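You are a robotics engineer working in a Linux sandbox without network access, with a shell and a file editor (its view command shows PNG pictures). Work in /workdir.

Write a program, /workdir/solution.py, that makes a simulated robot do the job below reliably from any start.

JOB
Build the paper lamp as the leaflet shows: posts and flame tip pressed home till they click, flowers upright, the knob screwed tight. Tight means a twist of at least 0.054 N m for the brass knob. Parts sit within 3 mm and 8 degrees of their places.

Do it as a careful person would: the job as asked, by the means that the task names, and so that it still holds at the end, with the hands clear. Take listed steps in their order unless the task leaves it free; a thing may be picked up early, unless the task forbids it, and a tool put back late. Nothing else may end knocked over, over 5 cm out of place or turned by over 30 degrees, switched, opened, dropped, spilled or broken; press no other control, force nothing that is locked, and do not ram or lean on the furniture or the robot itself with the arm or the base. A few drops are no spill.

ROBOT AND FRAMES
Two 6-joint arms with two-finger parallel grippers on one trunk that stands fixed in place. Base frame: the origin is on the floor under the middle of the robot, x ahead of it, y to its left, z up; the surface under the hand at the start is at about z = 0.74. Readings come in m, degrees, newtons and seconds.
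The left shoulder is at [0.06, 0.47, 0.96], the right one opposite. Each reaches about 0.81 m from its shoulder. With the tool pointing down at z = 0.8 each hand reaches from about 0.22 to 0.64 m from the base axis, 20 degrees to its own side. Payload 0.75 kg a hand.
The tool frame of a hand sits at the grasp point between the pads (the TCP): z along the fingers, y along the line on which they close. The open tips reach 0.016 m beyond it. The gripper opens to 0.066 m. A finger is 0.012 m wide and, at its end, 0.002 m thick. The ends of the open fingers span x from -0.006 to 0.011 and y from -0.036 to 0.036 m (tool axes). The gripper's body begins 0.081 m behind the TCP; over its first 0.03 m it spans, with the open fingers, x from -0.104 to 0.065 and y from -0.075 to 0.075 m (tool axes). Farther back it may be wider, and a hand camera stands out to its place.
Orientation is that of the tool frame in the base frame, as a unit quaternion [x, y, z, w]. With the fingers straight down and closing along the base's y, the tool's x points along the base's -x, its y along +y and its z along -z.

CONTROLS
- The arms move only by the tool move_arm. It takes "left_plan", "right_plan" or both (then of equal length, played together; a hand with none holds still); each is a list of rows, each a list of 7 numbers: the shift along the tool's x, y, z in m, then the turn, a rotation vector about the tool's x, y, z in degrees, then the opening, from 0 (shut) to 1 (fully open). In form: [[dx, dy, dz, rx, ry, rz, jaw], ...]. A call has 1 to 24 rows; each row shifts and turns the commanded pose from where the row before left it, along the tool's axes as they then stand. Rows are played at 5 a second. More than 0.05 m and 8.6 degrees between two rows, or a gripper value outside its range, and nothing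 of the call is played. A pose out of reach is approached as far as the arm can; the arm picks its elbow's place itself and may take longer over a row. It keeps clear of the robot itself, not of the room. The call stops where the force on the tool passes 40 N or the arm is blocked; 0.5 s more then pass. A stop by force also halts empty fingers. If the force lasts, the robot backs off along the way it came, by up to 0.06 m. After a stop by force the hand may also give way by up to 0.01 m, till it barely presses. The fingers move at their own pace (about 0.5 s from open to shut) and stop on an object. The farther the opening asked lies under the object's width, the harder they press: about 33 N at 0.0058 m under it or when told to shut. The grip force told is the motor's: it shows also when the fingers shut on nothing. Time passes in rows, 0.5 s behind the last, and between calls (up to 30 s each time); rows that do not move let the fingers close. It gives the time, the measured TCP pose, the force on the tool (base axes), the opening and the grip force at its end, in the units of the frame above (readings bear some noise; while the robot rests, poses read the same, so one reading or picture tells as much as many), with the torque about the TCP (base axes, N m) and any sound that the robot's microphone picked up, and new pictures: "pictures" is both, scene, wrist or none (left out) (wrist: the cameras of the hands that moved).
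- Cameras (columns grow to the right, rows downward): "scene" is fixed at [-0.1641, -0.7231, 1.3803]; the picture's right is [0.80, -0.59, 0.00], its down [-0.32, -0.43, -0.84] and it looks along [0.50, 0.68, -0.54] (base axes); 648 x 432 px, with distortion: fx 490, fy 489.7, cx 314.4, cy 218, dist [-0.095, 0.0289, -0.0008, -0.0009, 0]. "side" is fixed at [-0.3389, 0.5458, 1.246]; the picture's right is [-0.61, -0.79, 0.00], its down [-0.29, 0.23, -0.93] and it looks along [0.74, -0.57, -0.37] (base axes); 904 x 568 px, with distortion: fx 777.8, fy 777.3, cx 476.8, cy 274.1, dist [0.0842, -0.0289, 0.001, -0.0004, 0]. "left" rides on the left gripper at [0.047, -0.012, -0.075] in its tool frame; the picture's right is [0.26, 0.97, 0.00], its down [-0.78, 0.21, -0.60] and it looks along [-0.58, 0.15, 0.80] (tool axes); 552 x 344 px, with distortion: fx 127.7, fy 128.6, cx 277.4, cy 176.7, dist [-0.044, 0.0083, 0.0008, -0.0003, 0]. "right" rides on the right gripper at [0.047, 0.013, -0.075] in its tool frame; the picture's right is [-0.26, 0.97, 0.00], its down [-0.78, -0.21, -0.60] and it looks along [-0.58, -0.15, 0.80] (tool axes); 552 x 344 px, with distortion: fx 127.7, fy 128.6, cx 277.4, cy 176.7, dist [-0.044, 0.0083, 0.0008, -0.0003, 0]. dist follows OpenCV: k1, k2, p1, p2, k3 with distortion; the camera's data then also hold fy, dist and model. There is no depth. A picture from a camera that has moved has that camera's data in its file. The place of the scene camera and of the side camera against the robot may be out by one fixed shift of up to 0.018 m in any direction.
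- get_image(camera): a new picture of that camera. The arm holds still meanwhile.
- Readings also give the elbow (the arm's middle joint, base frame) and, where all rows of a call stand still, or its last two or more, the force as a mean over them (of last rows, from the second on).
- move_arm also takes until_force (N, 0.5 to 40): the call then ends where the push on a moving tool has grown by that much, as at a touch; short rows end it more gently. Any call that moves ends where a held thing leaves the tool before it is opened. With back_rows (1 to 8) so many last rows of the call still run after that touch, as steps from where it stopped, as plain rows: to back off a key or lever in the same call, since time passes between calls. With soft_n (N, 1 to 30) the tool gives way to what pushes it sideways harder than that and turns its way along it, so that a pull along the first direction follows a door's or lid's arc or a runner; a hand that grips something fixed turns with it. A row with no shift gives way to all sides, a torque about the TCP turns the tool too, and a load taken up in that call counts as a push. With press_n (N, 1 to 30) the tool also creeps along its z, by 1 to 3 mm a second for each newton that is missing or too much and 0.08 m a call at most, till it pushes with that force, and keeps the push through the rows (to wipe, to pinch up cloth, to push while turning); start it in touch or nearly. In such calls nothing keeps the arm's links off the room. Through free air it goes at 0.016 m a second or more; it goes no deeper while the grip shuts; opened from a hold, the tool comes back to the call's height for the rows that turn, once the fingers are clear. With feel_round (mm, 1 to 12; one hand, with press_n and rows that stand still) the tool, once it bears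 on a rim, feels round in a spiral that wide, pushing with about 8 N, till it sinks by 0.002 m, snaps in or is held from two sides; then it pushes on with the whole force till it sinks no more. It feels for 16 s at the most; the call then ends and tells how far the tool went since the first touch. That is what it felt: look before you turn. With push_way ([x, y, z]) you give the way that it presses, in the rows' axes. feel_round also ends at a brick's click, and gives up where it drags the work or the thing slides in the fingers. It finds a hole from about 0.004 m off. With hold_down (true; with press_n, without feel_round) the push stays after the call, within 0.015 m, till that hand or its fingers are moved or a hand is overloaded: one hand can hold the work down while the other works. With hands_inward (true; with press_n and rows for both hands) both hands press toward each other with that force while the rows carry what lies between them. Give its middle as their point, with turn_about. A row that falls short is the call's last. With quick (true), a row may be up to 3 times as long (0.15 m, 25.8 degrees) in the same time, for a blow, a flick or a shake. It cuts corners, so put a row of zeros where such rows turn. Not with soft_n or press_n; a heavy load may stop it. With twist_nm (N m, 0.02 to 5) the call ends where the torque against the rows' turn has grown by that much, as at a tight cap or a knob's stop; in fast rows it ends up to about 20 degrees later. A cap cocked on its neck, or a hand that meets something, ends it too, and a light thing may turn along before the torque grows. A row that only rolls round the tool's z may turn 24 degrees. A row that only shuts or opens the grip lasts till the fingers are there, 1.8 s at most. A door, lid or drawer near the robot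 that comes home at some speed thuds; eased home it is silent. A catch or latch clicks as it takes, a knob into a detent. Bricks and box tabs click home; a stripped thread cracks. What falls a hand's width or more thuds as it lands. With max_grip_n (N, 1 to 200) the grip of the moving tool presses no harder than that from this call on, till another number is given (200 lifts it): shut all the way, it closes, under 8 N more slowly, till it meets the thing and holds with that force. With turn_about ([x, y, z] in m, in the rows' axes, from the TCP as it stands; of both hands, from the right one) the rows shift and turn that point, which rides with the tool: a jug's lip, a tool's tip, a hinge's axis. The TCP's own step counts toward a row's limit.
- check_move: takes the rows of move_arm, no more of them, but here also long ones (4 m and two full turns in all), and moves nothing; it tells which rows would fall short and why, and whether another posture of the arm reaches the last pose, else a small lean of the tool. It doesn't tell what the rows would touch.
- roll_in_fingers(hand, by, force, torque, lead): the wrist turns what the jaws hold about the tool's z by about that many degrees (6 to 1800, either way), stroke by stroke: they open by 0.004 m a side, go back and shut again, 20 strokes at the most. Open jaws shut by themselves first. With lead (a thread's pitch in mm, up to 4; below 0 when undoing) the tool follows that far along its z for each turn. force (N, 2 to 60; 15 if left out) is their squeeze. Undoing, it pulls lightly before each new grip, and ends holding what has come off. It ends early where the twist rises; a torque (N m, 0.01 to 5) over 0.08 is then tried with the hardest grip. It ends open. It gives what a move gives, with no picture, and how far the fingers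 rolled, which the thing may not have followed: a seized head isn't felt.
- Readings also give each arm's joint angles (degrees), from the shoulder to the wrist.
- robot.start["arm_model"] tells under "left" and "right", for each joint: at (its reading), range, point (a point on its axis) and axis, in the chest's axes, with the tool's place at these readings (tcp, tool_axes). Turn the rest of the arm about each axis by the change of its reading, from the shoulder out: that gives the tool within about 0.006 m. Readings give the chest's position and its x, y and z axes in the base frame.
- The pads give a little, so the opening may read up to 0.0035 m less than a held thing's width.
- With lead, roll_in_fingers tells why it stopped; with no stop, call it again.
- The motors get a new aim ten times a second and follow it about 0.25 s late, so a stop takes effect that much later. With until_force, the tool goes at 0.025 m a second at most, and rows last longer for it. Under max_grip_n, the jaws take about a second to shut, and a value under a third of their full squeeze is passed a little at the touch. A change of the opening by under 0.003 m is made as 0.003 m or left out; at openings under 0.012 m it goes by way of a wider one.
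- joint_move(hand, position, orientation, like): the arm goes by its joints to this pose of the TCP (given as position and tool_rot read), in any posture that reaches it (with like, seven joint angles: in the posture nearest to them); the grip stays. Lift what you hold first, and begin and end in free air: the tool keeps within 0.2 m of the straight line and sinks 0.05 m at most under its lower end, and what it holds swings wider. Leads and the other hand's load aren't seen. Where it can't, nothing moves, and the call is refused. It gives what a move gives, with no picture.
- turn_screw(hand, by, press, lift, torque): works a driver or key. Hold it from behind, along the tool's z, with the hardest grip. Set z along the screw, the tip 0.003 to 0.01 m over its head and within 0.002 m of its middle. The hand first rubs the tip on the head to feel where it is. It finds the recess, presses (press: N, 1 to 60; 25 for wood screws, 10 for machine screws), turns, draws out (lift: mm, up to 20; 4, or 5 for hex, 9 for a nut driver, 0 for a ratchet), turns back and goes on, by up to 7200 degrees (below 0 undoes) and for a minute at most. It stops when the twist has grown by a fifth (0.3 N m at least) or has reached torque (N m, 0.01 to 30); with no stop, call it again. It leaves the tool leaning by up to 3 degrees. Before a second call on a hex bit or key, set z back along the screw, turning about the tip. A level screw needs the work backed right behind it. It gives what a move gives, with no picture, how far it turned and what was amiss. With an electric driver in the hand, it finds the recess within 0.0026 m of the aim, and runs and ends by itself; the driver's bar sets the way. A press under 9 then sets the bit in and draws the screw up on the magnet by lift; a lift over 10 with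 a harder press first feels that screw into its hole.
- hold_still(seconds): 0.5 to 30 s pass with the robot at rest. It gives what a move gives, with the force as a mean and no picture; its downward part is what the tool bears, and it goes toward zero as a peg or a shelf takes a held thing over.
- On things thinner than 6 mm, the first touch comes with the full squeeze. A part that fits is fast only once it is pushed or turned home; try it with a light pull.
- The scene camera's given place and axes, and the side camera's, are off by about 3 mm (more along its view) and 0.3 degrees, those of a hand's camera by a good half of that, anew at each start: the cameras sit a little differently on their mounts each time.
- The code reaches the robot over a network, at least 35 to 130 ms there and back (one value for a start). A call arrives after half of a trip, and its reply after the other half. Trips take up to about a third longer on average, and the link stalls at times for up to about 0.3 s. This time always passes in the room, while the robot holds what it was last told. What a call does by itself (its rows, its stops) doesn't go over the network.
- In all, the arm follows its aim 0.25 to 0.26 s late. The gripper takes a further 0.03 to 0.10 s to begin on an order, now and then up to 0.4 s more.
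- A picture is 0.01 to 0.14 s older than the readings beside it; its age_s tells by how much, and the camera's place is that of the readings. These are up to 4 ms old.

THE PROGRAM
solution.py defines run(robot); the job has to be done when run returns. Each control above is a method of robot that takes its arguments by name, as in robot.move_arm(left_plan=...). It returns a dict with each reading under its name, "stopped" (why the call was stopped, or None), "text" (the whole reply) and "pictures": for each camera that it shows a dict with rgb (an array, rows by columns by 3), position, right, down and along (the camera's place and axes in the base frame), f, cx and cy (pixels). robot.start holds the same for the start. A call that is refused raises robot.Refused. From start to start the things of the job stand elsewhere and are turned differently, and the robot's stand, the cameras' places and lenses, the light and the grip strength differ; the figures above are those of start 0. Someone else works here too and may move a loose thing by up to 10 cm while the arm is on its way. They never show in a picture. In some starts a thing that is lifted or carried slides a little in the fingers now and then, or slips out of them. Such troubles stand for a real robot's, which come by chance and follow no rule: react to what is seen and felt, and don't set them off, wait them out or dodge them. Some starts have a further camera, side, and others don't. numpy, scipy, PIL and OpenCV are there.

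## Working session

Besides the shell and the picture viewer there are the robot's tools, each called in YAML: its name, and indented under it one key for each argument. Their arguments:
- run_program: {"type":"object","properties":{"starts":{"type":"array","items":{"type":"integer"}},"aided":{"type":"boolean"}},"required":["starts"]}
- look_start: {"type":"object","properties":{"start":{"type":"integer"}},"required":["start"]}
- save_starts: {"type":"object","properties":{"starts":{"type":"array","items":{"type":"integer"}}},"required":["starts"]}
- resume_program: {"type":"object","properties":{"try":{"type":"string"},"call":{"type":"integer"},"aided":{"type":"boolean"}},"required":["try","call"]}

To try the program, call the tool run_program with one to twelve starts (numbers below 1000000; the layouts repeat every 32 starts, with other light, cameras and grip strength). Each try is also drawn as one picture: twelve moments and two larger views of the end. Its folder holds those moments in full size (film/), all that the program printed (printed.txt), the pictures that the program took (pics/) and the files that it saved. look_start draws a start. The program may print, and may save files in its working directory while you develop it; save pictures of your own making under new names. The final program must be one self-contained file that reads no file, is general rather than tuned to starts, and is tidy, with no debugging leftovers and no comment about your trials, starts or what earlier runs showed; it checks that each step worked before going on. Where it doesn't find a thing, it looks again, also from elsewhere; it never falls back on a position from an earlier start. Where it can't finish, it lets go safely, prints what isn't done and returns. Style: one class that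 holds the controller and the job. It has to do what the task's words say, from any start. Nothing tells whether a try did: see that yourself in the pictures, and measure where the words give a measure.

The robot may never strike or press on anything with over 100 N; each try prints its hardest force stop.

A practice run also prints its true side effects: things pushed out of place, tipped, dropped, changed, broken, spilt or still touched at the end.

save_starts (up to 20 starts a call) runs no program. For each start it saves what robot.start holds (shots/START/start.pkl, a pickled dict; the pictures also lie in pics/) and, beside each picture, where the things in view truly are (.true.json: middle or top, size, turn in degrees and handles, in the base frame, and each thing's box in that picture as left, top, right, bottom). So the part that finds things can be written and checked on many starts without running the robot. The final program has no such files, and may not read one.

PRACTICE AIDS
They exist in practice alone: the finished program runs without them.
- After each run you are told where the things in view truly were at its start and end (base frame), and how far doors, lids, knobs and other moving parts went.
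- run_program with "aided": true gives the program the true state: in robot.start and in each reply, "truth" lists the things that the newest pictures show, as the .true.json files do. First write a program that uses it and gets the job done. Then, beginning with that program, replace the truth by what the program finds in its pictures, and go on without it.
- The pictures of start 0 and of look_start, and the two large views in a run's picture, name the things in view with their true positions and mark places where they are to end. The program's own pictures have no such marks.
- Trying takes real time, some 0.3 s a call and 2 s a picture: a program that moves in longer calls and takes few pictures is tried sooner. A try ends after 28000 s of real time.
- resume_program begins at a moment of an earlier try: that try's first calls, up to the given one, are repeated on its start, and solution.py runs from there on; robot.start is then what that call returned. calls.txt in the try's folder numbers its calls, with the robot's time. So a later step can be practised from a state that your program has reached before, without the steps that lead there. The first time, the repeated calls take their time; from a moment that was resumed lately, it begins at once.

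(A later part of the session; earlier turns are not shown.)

```bash
cd /workdir && cat > lg.sh <<'E'
#!/bin/bash
# lg.sh RUN [grep -v pattern] [n]
grep -v " look \|${2:-zzzz}" runs/$1*/log.txt | cut -c9-220 | sed 's/  */ /g' | head -${3:-100}
E
chmod +x lg.sh; ./lg.sh 021 "watcher"
```

```text
#369] lamp 0.86 1524 [ 0.33 2.24 748.04] 0.6 [ 0.13 0.10 0.81 0.54 0.56 0.16]
#370] grip 0.94 0.94 [ 3.02 0.21 0.89]
#370] hover [ 3.89 0.70 14.78 3.34 -0.16 24.68]
#372] near [ 1.24 -0.59 -1.78] [ 0.60 0.00 0.00]
#373] lamp 0.84 1605 [ 0.20 2.21 748.08] 0.69 [ 0.13 0.10 0.75 0.51 0.52 0.14]
#374] grip 0.92 0.92 [ 2.67 0.20 1.24]
#374] near in [ 1.11 -0.82 -1.59 0.77 -0.61 6.22]
#377] far [-0.44 0.46 -5.83 -0.46 0.14 -3.97] 0.0
#378] lamp 0.81 1676 [ 0.28 2.07 748.09] 0.56 [ 0.11 0.10 0.72 0.53 0.51 0.15]
#379] grip 0.96 0.96 [ 2.82 -0.45 0.85]
#379] far True [-0.33 0.35 -6.45 -0.36 -0.52 -4.40]
#386] lamp 0.82 1561 [ 0.15 2.24 748.08] 0.63 [ 0.13 0.10 0.79 0.55 0.56 0.16]
#387] grip 0.92 0.92 [ 4.17 0.07 1.14]
#387] hover [ 1.66 2.42 13.37 1.23 1.93 22.14]
#389] near [ 0.75 0.29 -2.92] [ 0.60 0.00 0.00]
#390] lamp 0.83 1649 [ 0.07 2.27 748.14] 0.61 [ 0.12 0.10 0.73 0.52 0.52 0.14]
#391] grip 0.95 0.95 [ 4.02 -0.05 1.26]
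#391] near in [ 0.76 0.04 -3.15 0.43 -0.01 4.56]
#394] far [-0.22 0.36 -5.80 -0.23 0.31 -4.25] 0.0
#395] lamp 0.81 1715 [ 0.29 2.10 748.05] 0.56 [ 0.10 0.10 0.72 0.55 0.48 0.14]
#396] grip 0.95 0.95 [ 4.20 -0.67 0.94]
#396] far True [-0.36 0.05 -6.03 -0.38 -0.05 -4.50]
#403] lamp 0.81 1612 [ 0.12 2.20 748.12] 0.75 [ 0.13 0.11 0.79 0.56 0.55 0.16]
#404] grip 0.93 0.93 [ 5.26 -0.06 1.37]
#404] hover [ 0.74 1.83 13.35 0.32 1.97 22.01]
#406] near [ 1.30 0.95 0.90] [ 0.60 0.00 0.00]
#409] near [ 0.41 0.19 -3.01] [ 0.39 -0.29 0.00]
#410] lamp 0.81 1658 [ 0.21 2.17 748.12] 0.56 [ 0.12 0.10 0.71 0.54 0.50 0.14]
#411] grip 0.94 0.94 [ 5.21 -0.25 1.36]
#411] near in [ 0.23 -0.08 -3.12 -0.11 0.36 4.72]
#414] far [-0.91 0.31 -6.04 -0.93 0.16 -4.03] 0.0
#415] lamp 0.81 1733 [ 0.31 2.17 748.02] 0.65 [ 0.10 0.10 0.71 0.54 0.47 0.14]
#416] grip 0.91 0.91 [ 5.40 -1.07 1.24]
#416] far True [-0.66 0.23 -6.24 -0.69 -0.67 -4.15]
#423] lamp 0.81 1633 [ 0.22 2.32 748.10] 0.58 [ 0.13 0.10 0.77 0.55 0.56 0.16]
#424] grip 0.92 0.92 [ 6.50 -0.05 1.31]
#424] hover [ 1.02 2.54 13.36 0.62 2.58 21.87]
#426] near [ 1.93 1.63 0.54] [ 0.60 0.00 0.00]
#429] near [-0.17 1.80 0.40] [ 0.20 -0.39 0.00]
#432] near [ 0.43 0.53 -4.11] [ 0.43 -0.90 0.00]
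#433] lamp 0.83 1757 [ 0.18 2.13 748.08] 0.56 [ 0.11 0.10 0.69 0.52 0.49 0.14]
#434] grip 0.93 0.93 [ 6.07 -0.38 1.34]
#434] near in [-0.06 0.06 -3.93 -0.42 -0.01 4.08]
#437] far [-0.90 0.66 -6.71 -0.92 0.83 -4.49] 0.0
#438] lamp 0.81 1758 [ 0.35 2.01 747.92] 0.57 [ 0.10 0.10 0.71 0.55 0.48 0.15]
#439] grip 0.96 0.96 [ 6.31 -1.17 1.06]
#439] far True [-0.60 0.21 -6.81 -0.63 0.10 -4.63]
#442] down [ -1.03 0.35 -13.13 -1.03 0.62 -12.92]
#443] down [ -1.52 1.01 -33.28 -1.52 1.23 -33.41]
#445] down [ -0.49 0.29 -71.98 -0.49 0.74 -71.55]
#447] down [ 0.06 0.66 -111.44 0.05 1.03 -110.86]
#448] down [ -0.13 0.68 -131.10 -0.14 1.49 -130.71]
#449] lamp 0.84 1708 [ 0.35 2.14 748.16] 0.7 [ 0.05 0.06 0.37 0.30 0.25 0.07]
#449] grip 0.83 0.83 [ 0.37 -1.87 0.03]
#449] seen [ -5.78 -0.33 -130.33 -5.86 0.70 -133.94]
#453] lamp 0.81 2247 [ 0.54 1.97 747.95] 0.77 [ 0.06 0.07 0.37 0.36 0.29 0.08]
#453] SAVED pane0 453
```

```bash
cd /workdir && ls . src dev && wc -l src/*.py && cat build.py lg.sh && cat src/10_head.py src/20_geom.py src/30_camera.py
```

```text
.:
build.py
dev
lg.sh
mont.py
old
pics
runs
shots
solution.py
src
start0
summ.py

dev:
__pycache__
core.py
dv.py
e1.py
e10.py
e2.py
e3.py
e4.py
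e5.py
e6.py
e7.py
e8.py
e9.py
hooks.py
kin.py
loc.py
plot.py
res5.pkl
show.py
st.py
t1.py
t10.py
t11.py
t12.py
t13.py
t14.py
t15.py
t16.py
t17.py
t18.py
t19.py
t2.py
t20.py
t21.py
t22.py
t23.py
t24.py
t25.py
t26.py
t27.py
t28.py
t29.py
t3.py
t30.py
t31.py
t32.py
t33.py
t34.py
t35.py
t4.py
t40.py
t41.py
t42.py
t43.py
t44.py
t45.py
t5.py
t6.py
t7.py
t8.py
t9.py
vis.py

src:
10_head.py
20_geom.py
30_camera.py
40_shape.py
50_parts.py
55_find.py
57_holds.py
60_arm.py
70_see.py
80_handle.py
85_job.py
   50 src/10_head.py
  123 src/20_geom.py
  149 src/30_camera.py
  243 src/40_shape.py
   78 src/50_parts.py
  110 src/55_find.py
   34 src/57_holds.py
  269 src/60_arm.py
  103 src/70_see.py
  259 src/80_handle.py
   29 src/85_job.py
 1447 total
import glob,sys
src=''.join(open(f).read() for f in sorted(glob.glob('/workdir/src/*.py')))
open('/workdir/dev/core.py','w').write(src)
if len(sys.argv)>1 and sys.argv[1]=='final': open('/workdir/solution.py','w').write(src)
elif len(sys.argv)>1: open('/workdir/solution.py','w').write(src+'\n\n'+open('/workdir/dev/hooks.py').read()+'\n\n'+open(f'/workdir/dev/{sys.argv[1]}.py').read())
compile(src,'core','exec')
#!/bin/bash
# lg.sh RUN [grep -v pattern] [n]
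grep -v " look \|${2:-zzzz}" runs/$1*/log.txt | cut -c9-220 | sed 's/  */ /g' | head -${3:-100}
"""Builds the paper lamp of the leaflet with two soft-jointed arms.

The hand cameras find their true poses on the grid of the craft board, which
calibrates the arms. Parts are found by fitting edge models to the pictures.
The right arm assembles; the left arm feeds it and watches the insertions.
"""
import contextlib
import functools
import itertools
from types import SimpleNamespace as Record

import cv2
import numpy as np
from scipy.spatial import ConvexHull
from scipy.spatial.distance import cdist
from scipy.spatial.transform import Rotation

rad, deg, norm = np.radians, np.degrees, np.linalg.norm
X, Y, Z = np.eye(3)

# The arms (m, rad, N m / rad).
SHOULDER = {"left": np.array([0.06, 0.47, 0.96]), "right": np.array([0.06, -0.47, 0.96])}
MIRROR = {"left": -1.0, "right": 1.0}
UPPER_ARM, FOREARM, HAND = 0.30585, 0.3, 0.1997
ELBOW_BEND = np.arctan2(0.05955, 0.3)
JOINT_LOW = rad([-170, -100, 22, -170, -100, -170])
JOINT_HIGH = rad([170, 68, 170, 170, 120, 170])
STIFFNESS = np.array([43.0, 265.0, 227.0, 78.0, 37.0, 10.4])
LINK_WEIGHTS = 9.81 * np.array([0.8, 0.85, 0.9])
SAG = rad([0.0, -0.138, -0.108, -0.556, -0.357, 0.0])
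DEAD_BAND = rad([0.146, 0.177, 0.43, 0.176, 0.207, 0.184])
BAND_GROWTH = rad([0.0, 0.086, 0.0, 0.1, 0.04, 0.0])
FULL_OPENING = 0.066
MODEL_SCATTER = np.diag(np.r_[[0.0006] * 3, rad([0.15] * 3)] ** 2)

# A finger, from its inner tip's plane outward: two convex bodies and its outline as the hand camera sees it.
FINGER_BODIES = [1e-3 * np.array(corners) for corners in (
    [(x, y, 16) for x in (-0.6, 9.3) for y in (0, 1.6)]
    + [(20.4, 21, -35), (23, 5, -40), (-23.7, 6.3, -50), (-20, 6, -59), (-22, 25, -59), (24, 25, -59)],
    [(x, y, z) for x, z in ((22, -42), (28.5, -47.5), (31, -54), (20, -82), (-20, -82), (-20, -58)) for y in (5.5, 26)])]
FINGER_OUTLINE = 1e-3 * np.array([[(-2.4, 0.5, 10.7), (-22.5, 6.0, -46.7)], [(2, 0, 16), (7, 0, 16)],
                                  [(9.6, 2.2, 14.5), (14.3, 10.3, -7)]])

# The board's frame has the base frame's axes and heights; its origin is under the lamp base's place on the mat.
DESK_Z, MAT_Z, GRID = 0.74, 0.748, 0.02
MAT_MIDDLE, MAT_HALF = np.array([-0.035, 0.0]), np.array([0.12, 0.44])
DESK_EDGE = -0.19
BLOOM = 0.3  # how far, in pixels, bright areas may spread over their edges
SURVEY = {"right": [(-0.07, -0.1), (-0.06, -0.3), (-0.03, -0.4), (-0.02, -0.15), (-0.1, 0.0)],
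          "left": [(-0.1, 0.15), (-0.1, 0.33), (0.0, 0.36), (-0.1, 0.2), (-0.1, 0.03)]}


# Poses are 4 x 4 matrices; a twist is a shift and a rotation vector.

def pose(position=(0, 0, 0), rotation=np.eye(3)):
    out = np.eye(4)
    out[:3, :3], out[:3, 3] = rotation, position
    return out


def inverse(a):
    return pose(-a[:3, :3].T @ a[:3, 3], a[:3, :3].T)


def apply(a, points):
    return np.asarray(points, float) @ a[:3, :3].T + a[:3, 3]


def turn(vector):
    angle = norm(vector)
    if angle < 1e-12:
        return np.eye(3)
    x, y, z = np.asarray(vector) / angle
    k = np.array([[0, -z, y], [z, 0, -x], [-y, x, 0]])
    return np.eye(3) + np.sin(angle) * k + (1 - np.cos(angle)) * k @ k


def unit(v):
    return v / norm(v, axis=-1, keepdims=True)


def wrap(angle, period=2 * np.pi):
    return (angle + period / 2) % period - period / 2


def twisted(a, twist):
    """The pose shifted, and turned about its own origin, in base axes."""
    return pose(a[:3, 3] + twist[:3], turn(twist[3:]) @ a[:3, :3])


def twist_between(a, b):
    return np.r_[b[:3, 3] - a[:3, 3], Rotation.from_matrix(b[:3, :3] @ a[:3, :3].T).as_rotvec()]


def shifted(a, shift):
    return pose(a[:3, 3] + shift, a[:3, :3])


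def heading(a):
    return np.arctan2(a[1, 0], a[0, 0])


def tool_pose(position, azimuth=0.0, tilt=0.0):
    """Fingers down, then tilted toward the azimuth (degrees); the camera trails."""
    return pose(position, turn(Z * rad(azimuth)) @ turn(-Y * rad(tilt)) @ np.diag([-1.0, 1.0, -1.0]))


def chain(side, q):
    """The tool's pose, the joints' axes and a point on each axis."""
    s, shoulder = MIRROR[side], SHOULDER[side]
    waist = turn(Z * s * q[0])
    elbow = shoulder + waist @ turn(Y * (q[1] + ELBOW_BEND))[:, 2] * UPPER_ARM
    fore = waist @ turn(Y * (q[1] + q[2]))
    wrist = elbow + fore[:, 2] * FOREARM
    rolled = fore @ turn(Z * s * q[3])
    tool = rolled @ turn(Y * q[4]) @ turn(Z * s * q[5])
    axes = np.array([s * Z, waist[:, 1], waist[:, 1], s * fore[:, 2], rolled[:, 1], s * tool[:, 2]])
    return pose(wrist + tool[:, 2] * HAND, tool), axes, np.array([shoulder, shoulder, elbow, wrist, wrist, wrist])


def jacobian(side, q, point=None):
    tool, axes, origins = chain(side, q)
    point = tool[:3, 3] if point is None else point
    return np.vstack([np.cross(axes, point - origins).T, axes.T])


def joints_for(side, tool):
    """The elbow-up joint angles for a tool pose, or None where it is out of reach."""
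    s = MIRROR[side]
    wrist = tool[:3, 3] - tool[:3, 2] * HAND - SHOULDER[side]
    reach = norm(wrist)
    if not 0.1 < reach < UPPER_ARM + FOREARM - 1e-4:
        return None
    azimuth, slope = np.arctan2(wrist[1], wrist[0]), np.arctan2(norm(wrist[:2]), wrist[2])
    upper = slope - np.arccos((UPPER_ARM ** 2 + reach ** 2 - FOREARM ** 2) / (2 * UPPER_ARM * reach))
    fore = slope + np.arccos((FOREARM ** 2 + reach ** 2 - UPPER_ARM ** 2) / (2 * FOREARM * reach))
    m = (turn(Z * azimuth) @ turn(Y * fore)).T @ tool[:3, :3]
    return np.array([s * azimuth, upper - ELBOW_BEND, fore - upper + ELBOW_BEND, s * np.arctan2(m[1, 2], m[0, 2]),
                     np.arccos(np.clip(m[2, 2], -1, 1)), s * np.arctan2(m[2, 1], -m[2, 0])])


def joints_near(side, q, tool, trust):
    """Joint angles q, refined by a reading of the tool's pose that has this trust per m and per rad."""
    weight = np.repeat(trust, 3)
    for _ in range(2):
        slope, miss = jacobian(side, q) * weight[:, None], twist_between(chain(side, q)[0], tool) * weight
        q = q + np.linalg.solve(slope.T @ slope + np.eye(6) * 1e6, slope.T @ miss)
    return q


def dead_band(side, q):
    """The middle and the half width of the lead that each joint needs; both grow with the weight it bears."""
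    tool, axes, origins = chain(side, q)
    centres = [(origins[0] + origins[2]) / 2, (origins[2] + origins[3]) / 2, origins[3] + 0.09 * tool[:3, 2]]
    load = np.zeros(6)
    for centre, weight, count in zip(centres, LINK_WEIGHTS, (2, 4, 6)):
        load[:count] += (axes * np.cross(centre - origins, -Z * weight)).sum(1)[:count]
    return SAG * load, DEAD_BAND + BAND_GROWTH * np.abs(load)


@functools.lru_cache(None)
def hand_spheres(opening):
    """Rows of centre and radius that fill the hand, in its tool frame, with a margin that grows toward the wrist."""
    along = np.linspace(0, 1, 13)[:, None] ** 1.7
    finger = np.vstack([np.array([tip, 1.2, 14.8, 1.4]) * (1 - along) + np.array([root, 15.5, -55, 10.5]) * along
                        for tip, root in ((0.6, -13), (8.1, 21))] + [(-8, 16, -72, 13), (8, 16, -72, 13)])
    finger[:, 1] += 500 * opening
    body = [np.linspace((x, -64, -90, 14), (x, 64, -90, 14), 9) for x in (-9, 13)]
    body += [[(54, y, -82, 17), (40, y, -98, 14), (-88, y, -118, 24), (-60, y, -118, 24)] for y in (-10, 10)]
    body.append(np.linspace((0, 0, -122, 34), (0, 0, -200, 38), 4))
    balls = 1e-3 * np.vstack([finger, finger * [1, -1, 1, 1], *body])
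    balls[:, 3] += 0.04 * (0.015 - balls[:, 2])
    return balls


# A view is a picture with its lens and the camera's pose.

def make_view(picture):
    u, _, vt = np.linalg.svd(np.c_[picture["right"], picture["down"], picture["along"]])
    rgb = np.asarray(picture["rgb"], np.float32)
    return Record(rgb=rgb, soft=cv2.GaussianBlur(rgb, (0, 0), 0.6) + 14, pose=pose(picture["position"], u @ vt),
                  focal=np.array([picture["f"], picture.get("fy", picture["f"])]),
                  centre=np.array([picture["cx"], picture["cy"]]), lens=np.array(picture.get("dist", [0.0] * 5), float),
                  size=np.array(rgb.shape[1::-1]), free=np.ones(rgb.shape[:2], np.float32), blockers=[],
                  grey=np.full(3, 128.0))


def distort(lens, xy):
    k1, k2, p1, p2, k3 = lens
    x, y = xy[..., 0], xy[..., 1]
    r = x * x + y * y
    gain = 1 + r * (k1 + r * (k2 + r * k3))
    return np.stack([x * gain + 2 * p1 * x * y + p2 * (r + 2 * x * x),
                     y * gain + 2 * p2 * x * y + p1 * (r + 2 * y * y)], -1)


def project(view, points, camera=None):
    local = apply(inverse(view.pose if camera is None else camera), points)
    xy = local[..., :2] / np.maximum(local[..., 2:], 1e-4)
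    limit = 1.25 * norm(view.size / 2 / view.focal)
    xy = xy * np.minimum(1, limit / np.maximum(norm(xy, axis=-1, keepdims=True), 1e-9))
    return distort(view.lens, xy) * view.focal + view.centre


def rays(view, pixels):
    """Unit rays in the camera's axes."""
    goal = (np.asarray(pixels, float) - view.centre) / view.focal
    xy = goal.copy()
    for _ in range(16):
        xy += 0.6 * (goal - distort(view.lens, xy))
    return unit(np.concatenate([xy, np.ones_like(xy[..., :1])], -1))


def at_height(camera, directions, height):
    world = directions @ camera[:3, :3].T
    return camera[:3, 3] + world * (height - camera[2, 3]) / np.minimum(world[..., 2:], -1e-3)


def sample(image, pixels, border=cv2.BORDER_REPLICATE):
    flat = np.asarray(pixels, np.float32).reshape(-1, 2)
    grid = np.pad(flat, ((0, -len(flat) % 512 + 512), (0, 0))).reshape(-1, 512, 2)
    out = cv2.remap(image, grid[..., 0], grid[..., 1], cv2.INTER_LINEAR, borderMode=border)
    return out.reshape(-1, *image.shape[2:])[:len(flat)].reshape(*np.shape(pixels)[:-1], *image.shape[2:])


def in_sight(view, pixels):
    return sample(view.free, pixels, cv2.BORDER_CONSTANT) > 0.99


def past_fingers(view, eye, opening):
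    """The mask of the pixels that a hand's own fingers leave free; eye is the camera in the tool frame."""
    pixels = np.stack(np.meshgrid(*(np.arange(0.5, size, 2) for size in view.size)), -1)
    ways = (rays(view, pixels) @ eye[:3, :3].T).astype(np.float32)
    free = ways[..., 2] > 0.03
    for corners, side in itertools.product(FINGER_BODIES, (-1, 1)):
        planes = ConvexHull((corners + Y * opening / 2) * [1, side, 1]).equations
        rate = ways @ planes[:, :3].T.astype(np.float32)
        reach = (0.0007 - planes[:, 3] - planes[:, :3] @ eye[:3, 3]) / np.where(rate == 0, 1e-9, rate)
        free &= np.where(rate < 0, reach, 0).max(-1) > np.where(rate > 0, reach, 1).min(-1)
    return cv2.resize(free.astype(np.float32), tuple(view.size))


def grid_marks(view):
    """Points on thin pale lines: their rays, the normals of the lines' planes, a pixel's angle."""
    smooth = cv2.GaussianBlur(np.log(view.rgb.mean(2) + 12), (0, 0), 1.1)
    gx, gy, xx, yy, xy = (cv2.Sobel(smooth, cv2.CV_32F, a, b) / c
                          for a, b, c in ((1, 0, 8), (0, 1, 8), (2, 0, 4), (0, 2, 4), (1, 1, 4)))
    mean, spread = (xx + yy) / 2, np.hypot((xx - yy) / 2, xy)
    crest = mean - spread
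    colour = cv2.GaussianBlur(view.rgb, (0, 0), 1.5)
    found = (crest < -0.004) & (np.abs(mean + spread) < -0.45 * crest) & (colour.mean(2) > 35)
    found &= (np.ptp(colour, axis=2) < 0.25 * (colour.max(2) + 8)) & (view.free > 0.99)
    found[:3] = found[-3:] = found[:, :3] = found[:, -3:] = False
    row, column = np.nonzero(found)
    skew, stretch = (cv2.GaussianBlur(a * (crest < 0), (0, 0), 1.5)[found] for a in (xy, xx - yy))
    angle = 0.5 * np.arctan2(-2 * skew, -stretch)
    across = np.c_[np.cos(angle), np.sin(angle)]
    step = across * (-(np.c_[gx[found], gy[found]] * across).sum(1) / crest[found])[:, None]
    near = (np.abs(step) < 0.6).all(1)
    pixels, across = (np.c_[column, row] + step)[near], across[near]
    ray = rays(view, pixels)
    normal = unit(np.cross(ray, rays(view, pixels + across[:, ::-1] * [1, -1])))
    return Record(ray=ray, normal=normal, pixel=np.abs((rays(view, pixels + across) * normal).sum(1)))


def over_mat(marks, camera, margin):
    place = at_height(camera, marks.ray, MAT_Z)[:, :2] - MAT_MIDDLE
    return (np.abs(place) < MAT_HALF + margin).all(1) & (marks.ray @ camera[2, :3] < -0.2)


def grid_guesses(marks, camera, pivot, span):
    """Camera poses, turned about the pivot by up to span degrees, in which the marks repeat like the grid."""
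    normal, ray = marks.normal @ camera[:3, :3].T, marks.ray @ camera[:3, :3].T
    use = over_mat(marks, camera, 0.03) & (np.abs(normal[:, :2]).min(1) < 0.25) & (ray[:, 2] < -0.45)
    use = np.nonzero(use)[0][::max(1, use.sum() // 1200)]
    if len(use) < 30:
        return []
    family = np.abs(normal[use, 0]) < np.abs(normal[use, 1])
    steps = rad(np.linspace(-span, span, 2 * int(np.ceil(span / 1.6)) + 1))
    tries = np.array(list(itertools.product(steps, repeat=3)))
    turns = Rotation.from_rotvec(tries[norm(tries, axis=1) <= 1.15 * rad(span)]).as_matrix()
    places = pivot + turns @ (camera[:3, 3] - pivot)
    turned = np.einsum("gij,nj->gni", turns, ray[use])
    bins, extent, spectra = 2048, 12.0, []
    for axis in (0, 1):
        part = turned[:, family == axis]
        index = np.round(part[..., axis] / -part[..., 2] / extent * bins).astype(int) % bins
        counts = np.bincount((index + bins * np.arange(len(turns))[:, None]).ravel(), minlength=bins * len(turns))
        spectra.append(np.fft.rfft(counts.reshape(-1, bins), axis=1)[:, :400])
    heights = MAT_Z + np.arange(400) / extent * GRID
    score = (np.abs(spectra[0]) + np.abs(spectra[1])) * (np.abs(heights - places[:, 2:]) < 0.002 * span + 0.004)
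    guesses = []
    for g in np.argsort(-score.max(1))[:3]:
        k = score[g].argmax()
        place = MAT_MIDDLE + np.angle([spectra[0][g, k], spectra[1][g, k]]) / (2 * np.pi) * GRID
        place = places[g, :2] + wrap(place - places[g, :2], GRID)
        guesses.append(pose([*place, heights[k]], turns[g] @ camera[:3, :3]))
    return guesses


def fit_grid(marks, camera, prior=None, scales=(2.5, 1.5, 1.0, 0.7, 0.5, 0.4, 0.4)):
    """Refines a camera pose on the grid; prior is a pose and its information matrix."""
    mean, weight = prior or (camera, np.diag([1e2] * 3 + [1.0] * 3))
    for scale in scales:
        normal = marks.normal @ camera[:3, :3].T
        use = over_mat(marks, camera, -0.006) & (np.abs(normal[:, :2]).min(1) < 0.12)
        axis = (np.abs(normal[use, 0]) < np.abs(normal[use, 1])).astype(int)
        each, eye = np.arange(len(axis)), camera[:3, 3]
        ray, point = marks.ray[use] @ camera[:3, :3].T, at_height(camera, marks.ray[use], MAT_Z)
        to_line = np.zeros((len(axis), 3))
        to_line[each, axis] = point[each, axis] - wrap(point[each, axis] - MAT_MIDDLE[axis], GRID) - eye[axis]
        to_line[:, 2] = MAT_Z - eye[2]
        plane = np.cross(np.eye(3)[1 - axis], unit(to_line)) / marks.pixel[use, None]
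        error, slope = (plane * ray).sum(1), np.c_[plane / norm(point - eye, axis=1)[:, None], np.cross(ray, plane)]
        resolved = GRID * np.abs(slope[each, axis]) > 3.5
        trust = 0.5 * resolved / (1 + (error / scale) ** 2) ** 2
        information = slope.T @ (slope * trust[:, None])
        pull = weight @ twist_between(camera, mean) - slope.T @ (trust * error)
        camera = twisted(camera, np.linalg.solve(information + weight, pull))
    hits = (np.abs(error) < 0.7) & resolved
    return Record(pose=camera, hits=int(hits.sum()), share=hits.sum() / max(resolved.sum(), 1), points=point[hits],
                  information=information)
```

```bash
cd /workdir && cat src/40_shape.py src/50_parts.py
```

```text
# A shape is a set of blocks (boxes or upright cylinders) less its holes, with its edges.

def box(x, y, z, at=(0, 0)):
    return Record(low=np.array([x[0] + at[0], y[0] + at[1], z[0]]), round=False,
                  high=np.array([x[1] + at[0], y[1] + at[1], z[1]]))


def prism(width, z, at=(0, 0)):
    return box((-width / 2, width / 2), (-width / 2, width / 2), z, at)


def cylinder(width, z):
    block = prism(width, z)
    block.round = True
    return block


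def contains(blocks, points):
    inside = np.zeros(points.shape[:-1], bool)
    for block in blocks:
        within = ((points > block.low) & (points < block.high)).all(-1)
        inside |= within & (norm(points[..., :2], axis=-1) < block.high[0]) if block.round else within
    return inside


def make_shape(solids, holes=(), profile=(), gap=0.002, warm=True):
    """Edges are the boxes' creases, and the outline of a (radius, height) profile turned about z."""
    points, tangents = [np.zeros((0, 3))], [np.zeros((0, 3))]
    boxes = [b for b in (*solids, *holes) if not b.round]
    for axis in range(3):
        a, b = (axis + 1) % 3, (axis + 2) % 3
        corners = itertools.product(*({c for block in boxes for c in (block.low[k], block.high[k])} for k in (a, b)))
        cuts = sorted({c for block in boxes for c in (block.low[axis], block.high[axis])})
        counts = [(p, q, max(1, round((q - p) / gap))) for p, q in zip(cuts, cuts[1:]) if q - p > 0.4 * gap]
        along = np.array([p + (q - p) * (i + 0.5) / n for p, q, n in counts for i in range(n)])
        for corner in corners:
            line = np.zeros((len(along), 3))
            line[:, axis], line[:, [a, b]] = along, corner
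            around = line[:, None] + 1e-5 * np.array(
                [i * np.eye(3)[a] + j * np.eye(3)[b] for i in (-1, 1) for j in (-1, 1)])
            filled = contains([s for s in solids if not s.round], around) & ~contains(holes, around)
            points.append(line[filled.sum(1) % 2 == 1])
            tangents.append(np.tile(np.eye(3)[axis], (len(points[-1]), 1)))
    profile = np.array(profile, float).reshape(-1, 2)
    steps = unit(np.diff(profile, axis=0))
    for (radius, height), before, after in zip(profile[1:], steps, steps[1:]):
        if before @ after < 0.6:
            angle = np.linspace(0, 2 * np.pi, int(2 * np.pi * radius / gap) + 4, endpoint=False)
            points.append(np.c_[radius * np.cos(angle), radius * np.sin(angle), np.full_like(angle, height)])
            tangents.append(np.c_[-np.sin(angle), np.cos(angle), 0 * angle])
    flanks = [(*(p + (q - p) * (i + 0.5) / n), *step) for p, q, step in zip(profile, profile[1:], steps)
              if abs(step[1]) > 0.1 for n in [max(1, round(norm(q - p) / gap))] for i in range(n)]
    low, high = np.min([s.low for s in solids], 0), np.max([s.high for s in solids], 0)
    skin = [(r * np.cos(a), r * np.sin(a), h) for r, h in profile for a in rad(np.arange(0, 360, 30))]
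    for block in (s for s in solids if not s.round):
        grid = np.array(list(itertools.product(*(np.linspace(p, q, int((q - p) / 0.02) + 2)
                                                 for p, q in zip(block.low, block.high)))))
        skin += list(grid[((grid == block.low) | (grid == block.high)).any(1)])
    return Record(solids=list(solids), holes=list(holes), points=np.vstack(points), tangents=np.vstack(tangents),
                  flanks=np.array(flanks).reshape(-1, 4), low=low, high=high, middle=(low + high) / 2, warm=warm,
                  skin=np.array(skin))


def outline(shape, eye):
    """Edge points and their directions as seen from the eye, all in the shape's frame."""
    radius, height, outward, upward = shape.flanks.T
    cosine = (radius - outward / upward * (height - eye[2])) / max(norm(eye[:2]), 1e-6)
    radius, height, outward, upward, cosine = (np.tile(a[np.abs(cosine) < 1], 2)
                                               for a in (radius, height, outward, upward, cosine))
    angle = np.arctan2(eye[1], eye[0]) + np.arccos(cosine) * np.repeat([1, -1], len(cosine) // 2)
    c, s = np.cos(angle), np.sin(angle)
    return (np.vstack([shape.points, np.c_[radius * c, radius * s, height]]),
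            np.vstack([shape.tangents, np.c_[outward * c, outward * s, upward]]))


def passage(block, eye, steps, grow):
    """Where the lines eye + t * step enter and leave a block."""
    steps = np.where(np.abs(steps) < 1e-9, 1e-9, steps)
    near, far = (block.low - grow - eye) / steps, (block.high + grow - eye) / steps
    enter, leave = np.minimum(near, far).max(1), np.maximum(near, far).min(1)
    if block.round:
        a, b = (steps[:, :2] ** 2).sum(1), steps[:, :2] @ eye[:2]
        root = np.sqrt(np.maximum(b * b - a * (eye[:2] @ eye[:2] - (block.high[0] + grow) ** 2), 0))
        enter, leave = np.maximum(enter, (-b - root) / a), np.minimum(leave, (-b + root) / a)
    return enter, leave


def hidden(shape, eye, points, grow=-2e-5):
    """Which points the shape hides from the eye."""
    steps = points - eye
    out = np.zeros(len(points), bool)
    enter, leave = passage(Record(low=shape.low, high=shape.high, round=False), eye, steps, grow)
    some = np.nonzero(np.maximum(enter, 0) < np.minimum(leave, 1))[0]
    if len(some):
        holes = [passage(hole, eye, steps[some], -grow) for hole in shape.holes]
        for solid in shape.solids:
            enter, leave = passage(solid, eye, steps[some], grow)
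            enter, leave = np.maximum(enter, 0), np.minimum(leave, 1)
            blocked = enter < leave
            for first, last in holes:
                blocked &= (first > enter) | (last < leave)
            out[some] |= blocked
    return out


def distance(shape, points):
    """How far points lie outside a shape's solids."""
    nearest = np.inf
    for block in shape.solids:
        local = points - (block.low + block.high) / 2
        over = np.abs(local) - (block.high - block.low) / 2
        if block.round:
            over = np.stack([norm(local[..., :2], axis=-1) - block.high[0], over[..., 2]], -1)
        nearest = np.minimum(nearest, norm(np.maximum(over, 0), axis=-1) + np.minimum(over.max(-1), 0))
    return nearest


def unblocked(view, points, things):
    """Which points are in the picture and behind none of the things."""
    seen = in_sight(view, project(view, points))
    for thing in things:
        local = inverse(thing.pose)
        seen &= ~hidden(thing.shape, apply(local, view.pose[:3, 3]), apply(local, points), thing.grow)
    return seen


def visible_edges(view, group):
    """The edge points of a group of things that a view shows: places, directions, whether on warm wood."""
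    names = [thing.name for thing in group]
    others, found = [thing for thing in view.blockers if thing.name not in names], []
    for thing in group:
        eye = apply(inverse(thing.pose), view.pose[:3, 3])
        points, tangents = outline(thing.shape, eye)
        seen = ~hidden(thing.shape, eye, points)
        points, tangents = apply(thing.pose, points[seen]), tangents[seen] @ thing.pose[:3, :3].T
        seen = unblocked(view, points, others + [other for other in group if other is not thing])
        found.append((points[seen], tangents[seen], np.full(seen.sum(), thing.shape.warm)))
    return [np.concatenate(column) for column in zip(*found)]


def edge_profiles(view, points, tangents, warm, pivot, reach):
    """For each edge point: how a twist about the pivot moves it, and the picture's edge strength across it."""
    pixels = project(view, points)
    gain = np.stack([(project(view, points + 1e-5 * axis) - pixels) / 1e-5 for axis in np.eye(3)], -1)
    along = np.einsum("nij,nj->ni", gain, tangents)
    length = np.maximum(norm(along, axis=1), 1e-9)
    along /= length[:, None]
    across = along[:, ::-1] * [1, -1]
    shift = np.einsum("ni,nij->nj", across, gain)
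    line = pixels[:, None] + across[:, None] * np.arange(-reach - 1.5, reach + 1.6, 0.5)[:, None]
    colour = sum(sample(view.soft, line + k * along[:, None]) for k in (-1, 0, 1)) / 3
    slope = (colour[:, 4:-2] - colour[:, 2:-4]) * 2 / (colour[:, 6:] + colour[:, :-6])
    grey = slope.mean(-1)
    strength = np.sqrt(grey ** 2 + 1.5 * ((slope - grey[..., None]) ** 2).sum(-1))
    warmth = np.log(colour[..., 0] / colour[..., 2] * view.grey[2] / view.grey[0])
    gate = np.where(warm[:, None], np.clip((np.maximum(warmth[:, 6:], warmth[:, :-6]) - 0.1) / 0.12, 0.1, 1), 1)
    gate = gate * in_sight(view, line[:, 3:-3])
    return Record(slope=np.c_[shift, np.cross(points - pivot, shift)], strength=strength, sign=np.sign(grey),
                  step=norm(colour[:, 4:-2] - colour[:, 2:-4], axis=-1), score=gate * strength / (strength + 0.06),
                  weight=np.minimum(length * 0.001, 1))


def nearest_edges(edges, width):
    """The offset in pixels of the likeliest edge on each profile, its score, and its brighter side."""
    s = edges.step
    offsets = (np.arange(s.shape[1]) - s.shape[1] // 2) * 0.5
    merit = (edges.score * np.sqrt(edges.strength) * np.exp(-0.5 * (offsets / width) ** 2))[:, 1:-1]
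    merit = merit * (s[:, 1:-1] >= s[:, :-2]) * (s[:, 1:-1] > s[:, 2:])
    each, k = np.arange(len(s)), merit.argmax(1) + 1
    left, middle, right = s[each, k - 1], s[each, k], s[each, k + 1]
    fine = np.clip(0.25 * (left - right) / np.minimum(left - 2 * middle + right, -1e-9), -0.25, 0.25)
    return offsets[k] + fine, edges.score[each, k] * (merit.max(1) > 0), edges.sign[each, k]


def best_shift(edges, slope):
    """A random search, from coarse to fine, for the amounts that lay the profiles' middles on edges."""
    every = max(1, len(slope) // 400)
    score = (edges.score * edges.weight[:, None])[::every].astype(np.float32)
    slope, rng, size = slope[::every].astype(np.float32), np.random.default_rng(0), slope.shape[1]
    tries, spread = np.vstack([np.zeros(size), rng.normal(size=(2000, size))]), 1.0
    for blur in (3.0, 2.0, 1.2, 0.8, 0.5):
        table = cv2.GaussianBlur(score, (15, 1), blur)
        table -= table.mean(1, keepdims=True)
        index = np.clip(2 * tries.astype(np.float32) @ slope.T + table.shape[1] / 2, 0, table.shape[1] - 1)
        merit = table[np.arange(len(table)), index.astype(int)].mean(1) - 0.002 * (tries ** 2).sum(1)
        best, spread = tries[np.argsort(-merit)[:30]], spread * 0.55
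        noise = rng.normal(size=(750, size)) * spread * rng.uniform(0.1, 1, (750, 1))
        tries = np.vstack([best, np.repeat(best, 25, 0) + noise])
    return best[0]


def fit_edges(views, group, freedom, pivot=None):
    """Fits a rigid group of things to the views; the columns of freedom are the twists it may be off by."""
    pivot = group[0].pose[:3, 3] if pivot is None else pivot

    def motion(amount):
        return twisted(pose(pivot), freedom @ amount) @ pose(-pivot)

    def gather(amount, reach):
        moved = [copy_at(thing, motion(amount) @ thing.pose) for thing in group]
        edges = [vars(edge_profiles(view, *visible_edges(view, moved), pivot, reach)) for view in views]
        edges = Record(**{key: np.concatenate([each[key] for each in edges]) for key in edges[0]})
        return edges, edges.slope @ freedom

    amount = np.zeros(freedom.shape[1])
    failed = Record(motion=np.eye(4), pose=group[0].pose, quality=0.0, count=0, amount=amount, sigma=amount + 1, bloom=0)
    edges, slope = gather(amount, 1)
    if len(slope) < 8:
        return failed
    reach = min(np.ceil(2.5 * np.percentile(norm(slope, axis=1), 90)) + 2, 24)
    amount = best_shift(*gather(amount, reach))
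    for width, scale in ((1.5, 1.0), (1.0, 0.6), (0.8, 0.45)):
        edges, slope = gather(amount, 3)
        if len(slope) < 8:
            return failed
        offset, score, brighter = nearest_edges(edges, width)
        slope = np.c_[slope, BLOOM * brighter]
        step = np.zeros(slope.shape[1])
        for _ in range(4):
            trust = 2 * edges.weight * score ** 2 / (1 + ((offset - slope @ step) / scale) ** 2) ** 2
            information = slope.T @ (slope * trust[:, None]) + np.eye(len(step))
            step = np.linalg.solve(information, slope.T @ (trust * offset) - np.r_[amount, 0])
        amount = amount + step[:-1]
    matched = (np.abs(offset - slope @ step) < 0.8) & (score > 0.25)
    return Record(motion=motion(amount), pose=motion(amount) @ group[0].pose, amount=amount,
                  quality=float(edges.weight @ matched / edges.weight.sum()), count=int(matched.sum()),
                  sigma=np.sqrt(np.diag(np.linalg.inv(information)))[:-1], bloom=step[-1] * BLOOM)


def leeway(shift, tilt, spin, axes=np.eye(3)):
    """Twists along and about the given axes: shifts in m, tilts (about x and y) and spin (about z) in degrees."""
    sizes = np.r_[np.broadcast_to(shift, 3), rad(np.broadcast_to(tilt, 2)), rad(spin)]
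    return (np.kron(np.eye(2), axes) * sizes)[:, sizes > 0]


def make_thing(name, shape, place=None, grow=-2e-5):
    return Record(name=name, shape=shape, pose=place, grow=grow)


def copy_at(thing, place):
    return make_thing(thing.name, thing.shape, place, thing.grow)


# The parts. Each has its origin in the middle of its underside and z up.

def turned(profile, warm=True):
    """A shape turned from a (radius, height) profile."""
    solids = [cylinder(2 * min(a[0], b[0]) + abs(a[0] - b[0]) * 0.5 - 2e-4, (a[1], b[1]))
              for a, b in zip(profile, profile[1:]) if b[1] > a[1]]
    return make_shape(solids, [], profile, 0.0015, warm)


CORNERS = [(0.05 * i, 0.05 * j) for i in (-1, 1) for j in (-1, 1)]
BASE_TOP, SOCKET_DEPTH, POST_TOP, GROOVE = 0.022, 0.013, 0.145, 0.0024
BASE = make_shape([prism(0.1316, (0, 0.0218)), cylinder(0.0492, (0, 0.0284))],
                  [prism(0.0169, (BASE_TOP - SOCKET_DEPTH, 0.03), at) for at in CORNERS]
                  + [cylinder(0.0395, (0.0218, 0.03))],
                  [(0.03, 0.022), (0.0248, 0.022), (0.0248, 0.0285), (0.0195, 0.0285), (0.0195, 0.022), (0, 0.022)])
POST = make_shape([prism(0.016, (0, POST_TOP)), cylinder(0.0078, (0, 0.154))],
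                  [box(*pair, (0.0123, 0.146)) for side in ((0.0046, 0.009), (-0.009, -0.0046))
                   for pair in ((side, (-GROOVE, GROOVE)), ((-GROOVE, GROOVE), side))],
                  [(0.004, POST_TOP), (0.004, 0.154), (0.003, 0.155), (0, 0.155)])
PANE = make_shape([box((-0.045, 0.045), (-0.002, 0.002), (0, 0.13))],
                  [box((-0.0351, 0.0351), face, (0.007, 0.123)) for face in ((-0.003, -0.0019), (0.0019, 0.003))])
PANE_CORNERS = np.array([-0.045 * X, 0.045 * X])
LID = make_shape([prism(0.128, (0, 0.01)), cylinder(0.0058, (0, 0.02))],
                 [prism(0.0098, (-0.001, 0.011), at) for at in CORNERS]
                 + [prism(0.033, (-0.001, 0.011), 0.49 * np.array(at)) for at in CORNERS],
                 [(0.003, 0.01), (0.003, 0.02), (0, 0.02)])
CANDLE = turned([(0, 0), (0.019, 0), (0.019, 0.0414), (0.0034, 0.0414), (0.0034, 0.049), (0, 0.049)], warm=False)
FLAME = turned([(0, 0), (0.008, 0), (0.008, 0.0095), (0.0089, 0.015), (0.006, 0.025), (0.0005, 0.035), (0, 0.035)])
KNOB = turned([(0, 0), (0.0086, 0), (0.0086, 0.012), (0.0138, 0.012), (0.0138, 0.0208), (0, 0.0208)])

# The board with its rack and rails, the room round it, and a hand as it blocks a view.
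RACK = box((-0.04, 0.07), (0.11, 0.305), (MAT_Z, 0.776))
BOARD = make_shape([RACK] + [box((-0.15, 0.045), (y - 0.005, y + 0.005), (MAT_Z, 0.758)) for y in (-0.23, -0.15)])
ROOM = Record(solids=[box((DESK_EDGE, 0.6), (-0.9, 0.9), (0.6, DESK_Z)),
                      box(*np.c_[MAT_MIDDLE - MAT_HALF, MAT_MIDDLE + MAT_HALF], (0.6, MAT_Z)),
                      box((0.1, 0.6), (-0.9, 0.9), (0.6, 0.78)), box((0.17, 0.6), (-0.9, 0.9), (0.6, 0.9)),
                      box((0.12, 0.6), (-0.5, 0), (0.6, 0.86)), box((0.15, 0.6), (-0.5, 0), (0.6, 1.01)),
                      box((DESK_EDGE, 0.6), (0.47, 0.9), (0.6, 0.87)), box((DESK_EDGE, 0.6), (-0.9, -0.56), (0.6, 0.8)),
                      box((-0.12, 0.6), (-0.9, -0.68), (0.97, 1.3)), box((0.25, 0.6), (-0.9, 0.9), (0.6, 2))])
TRUNK = Record(solids=[box((-0.5, 0.178), (-0.62, 0.62), (0, 0.836))])
PEDESTAL = Record(solids=[cylinder(0.31, (-0.3, -0.11)), cylinder(0.22, (-0.3, 0.04))])


def hand_shape(opening):
    blocks = [box((-0.02, 0.025), (-0.075, 0.075), (-0.1, -0.075)), box((-0.105, 0.068), (-0.024, 0.024), (-0.14, -0.068)),
              prism(0.075, (-0.5, -0.1))]
    for depth, side in itertools.product(np.arange(0.008, 0.095, 0.008), (-1, 1)):
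        size = min(depth, 0.07)
        across = sorted(side * (opening / 2 + np.array([0.0, 0.002 + 0.35 * size])))
        blocks.append(box((-0.001 - 0.33 * size, 0.01 + 0.3 * size), across, (0.016 - depth, 0.024 - depth)))
    return Record(solids=blocks, holes=[], low=np.array([-0.105, -0.075, -0.5]), high=np.array([0.068, 0.075, 0.016]))


def finger_edges(opening):
    """The outline of both fingers, as a shape without a body."""
    lines = np.vstack([(FINGER_OUTLINE + Y * opening / 2) * [1, side, 1] for side in (-1, 1)])
    counts = np.ceil(norm(lines[:, 1] - lines[:, 0], axis=1) / 0.002).astype(int)
    return Record(points=np.vstack([np.linspace(*line, n) for line, n in zip(lines, counts)]),
                  tangents=np.repeat(unit(lines[:, 1] - lines[:, 0]), counts, 0), flanks=np.zeros((0, 4)),
                  solids=[], holes=[], low=np.zeros(3), high=np.zeros(3), warm=False)


def board_likeness(view, shifts):
    """How well warm wood and grey mat in a view match the board's plan, for each shift of the camera."""
    points = np.array([(x, y, MAT_Z) for x in np.arange(-0.18, 0.1, 0.01) for y in np.arange(-0.455, 0.46, 0.014)])
    warm = (np.abs(points[:, :2] - MAT_MIDDLE) > MAT_HALF).any(1)
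    points[warm, 2] = DESK_Z
    for block in (*BOARD.solids, prism(0.132, (0, MAT_Z + BASE_TOP))):
        on = ((points[:, :2] > block.low[:2]) & (points[:, :2] < block.high[:2])).all(1)
        points[on, 2], warm[on] = block.high[2], True
    pixels = project(view, points - np.asarray(shifts)[:, None])
    colour = sample(view.soft, pixels)
    weight = in_sight(view, pixels) * (colour.mean(-1) > 60) + 1e-6
    warmth = np.log(colour[..., 0] / colour[..., 2])
    a, b = (c - (c * weight).sum(1, keepdims=True) / weight.sum(1, keepdims=True) for c in (warmth, warm + 0 * warmth))
    return (a * b * weight).sum(1) / np.sqrt((a * a * weight).sum(1) * len(points) + 1e-9)
```

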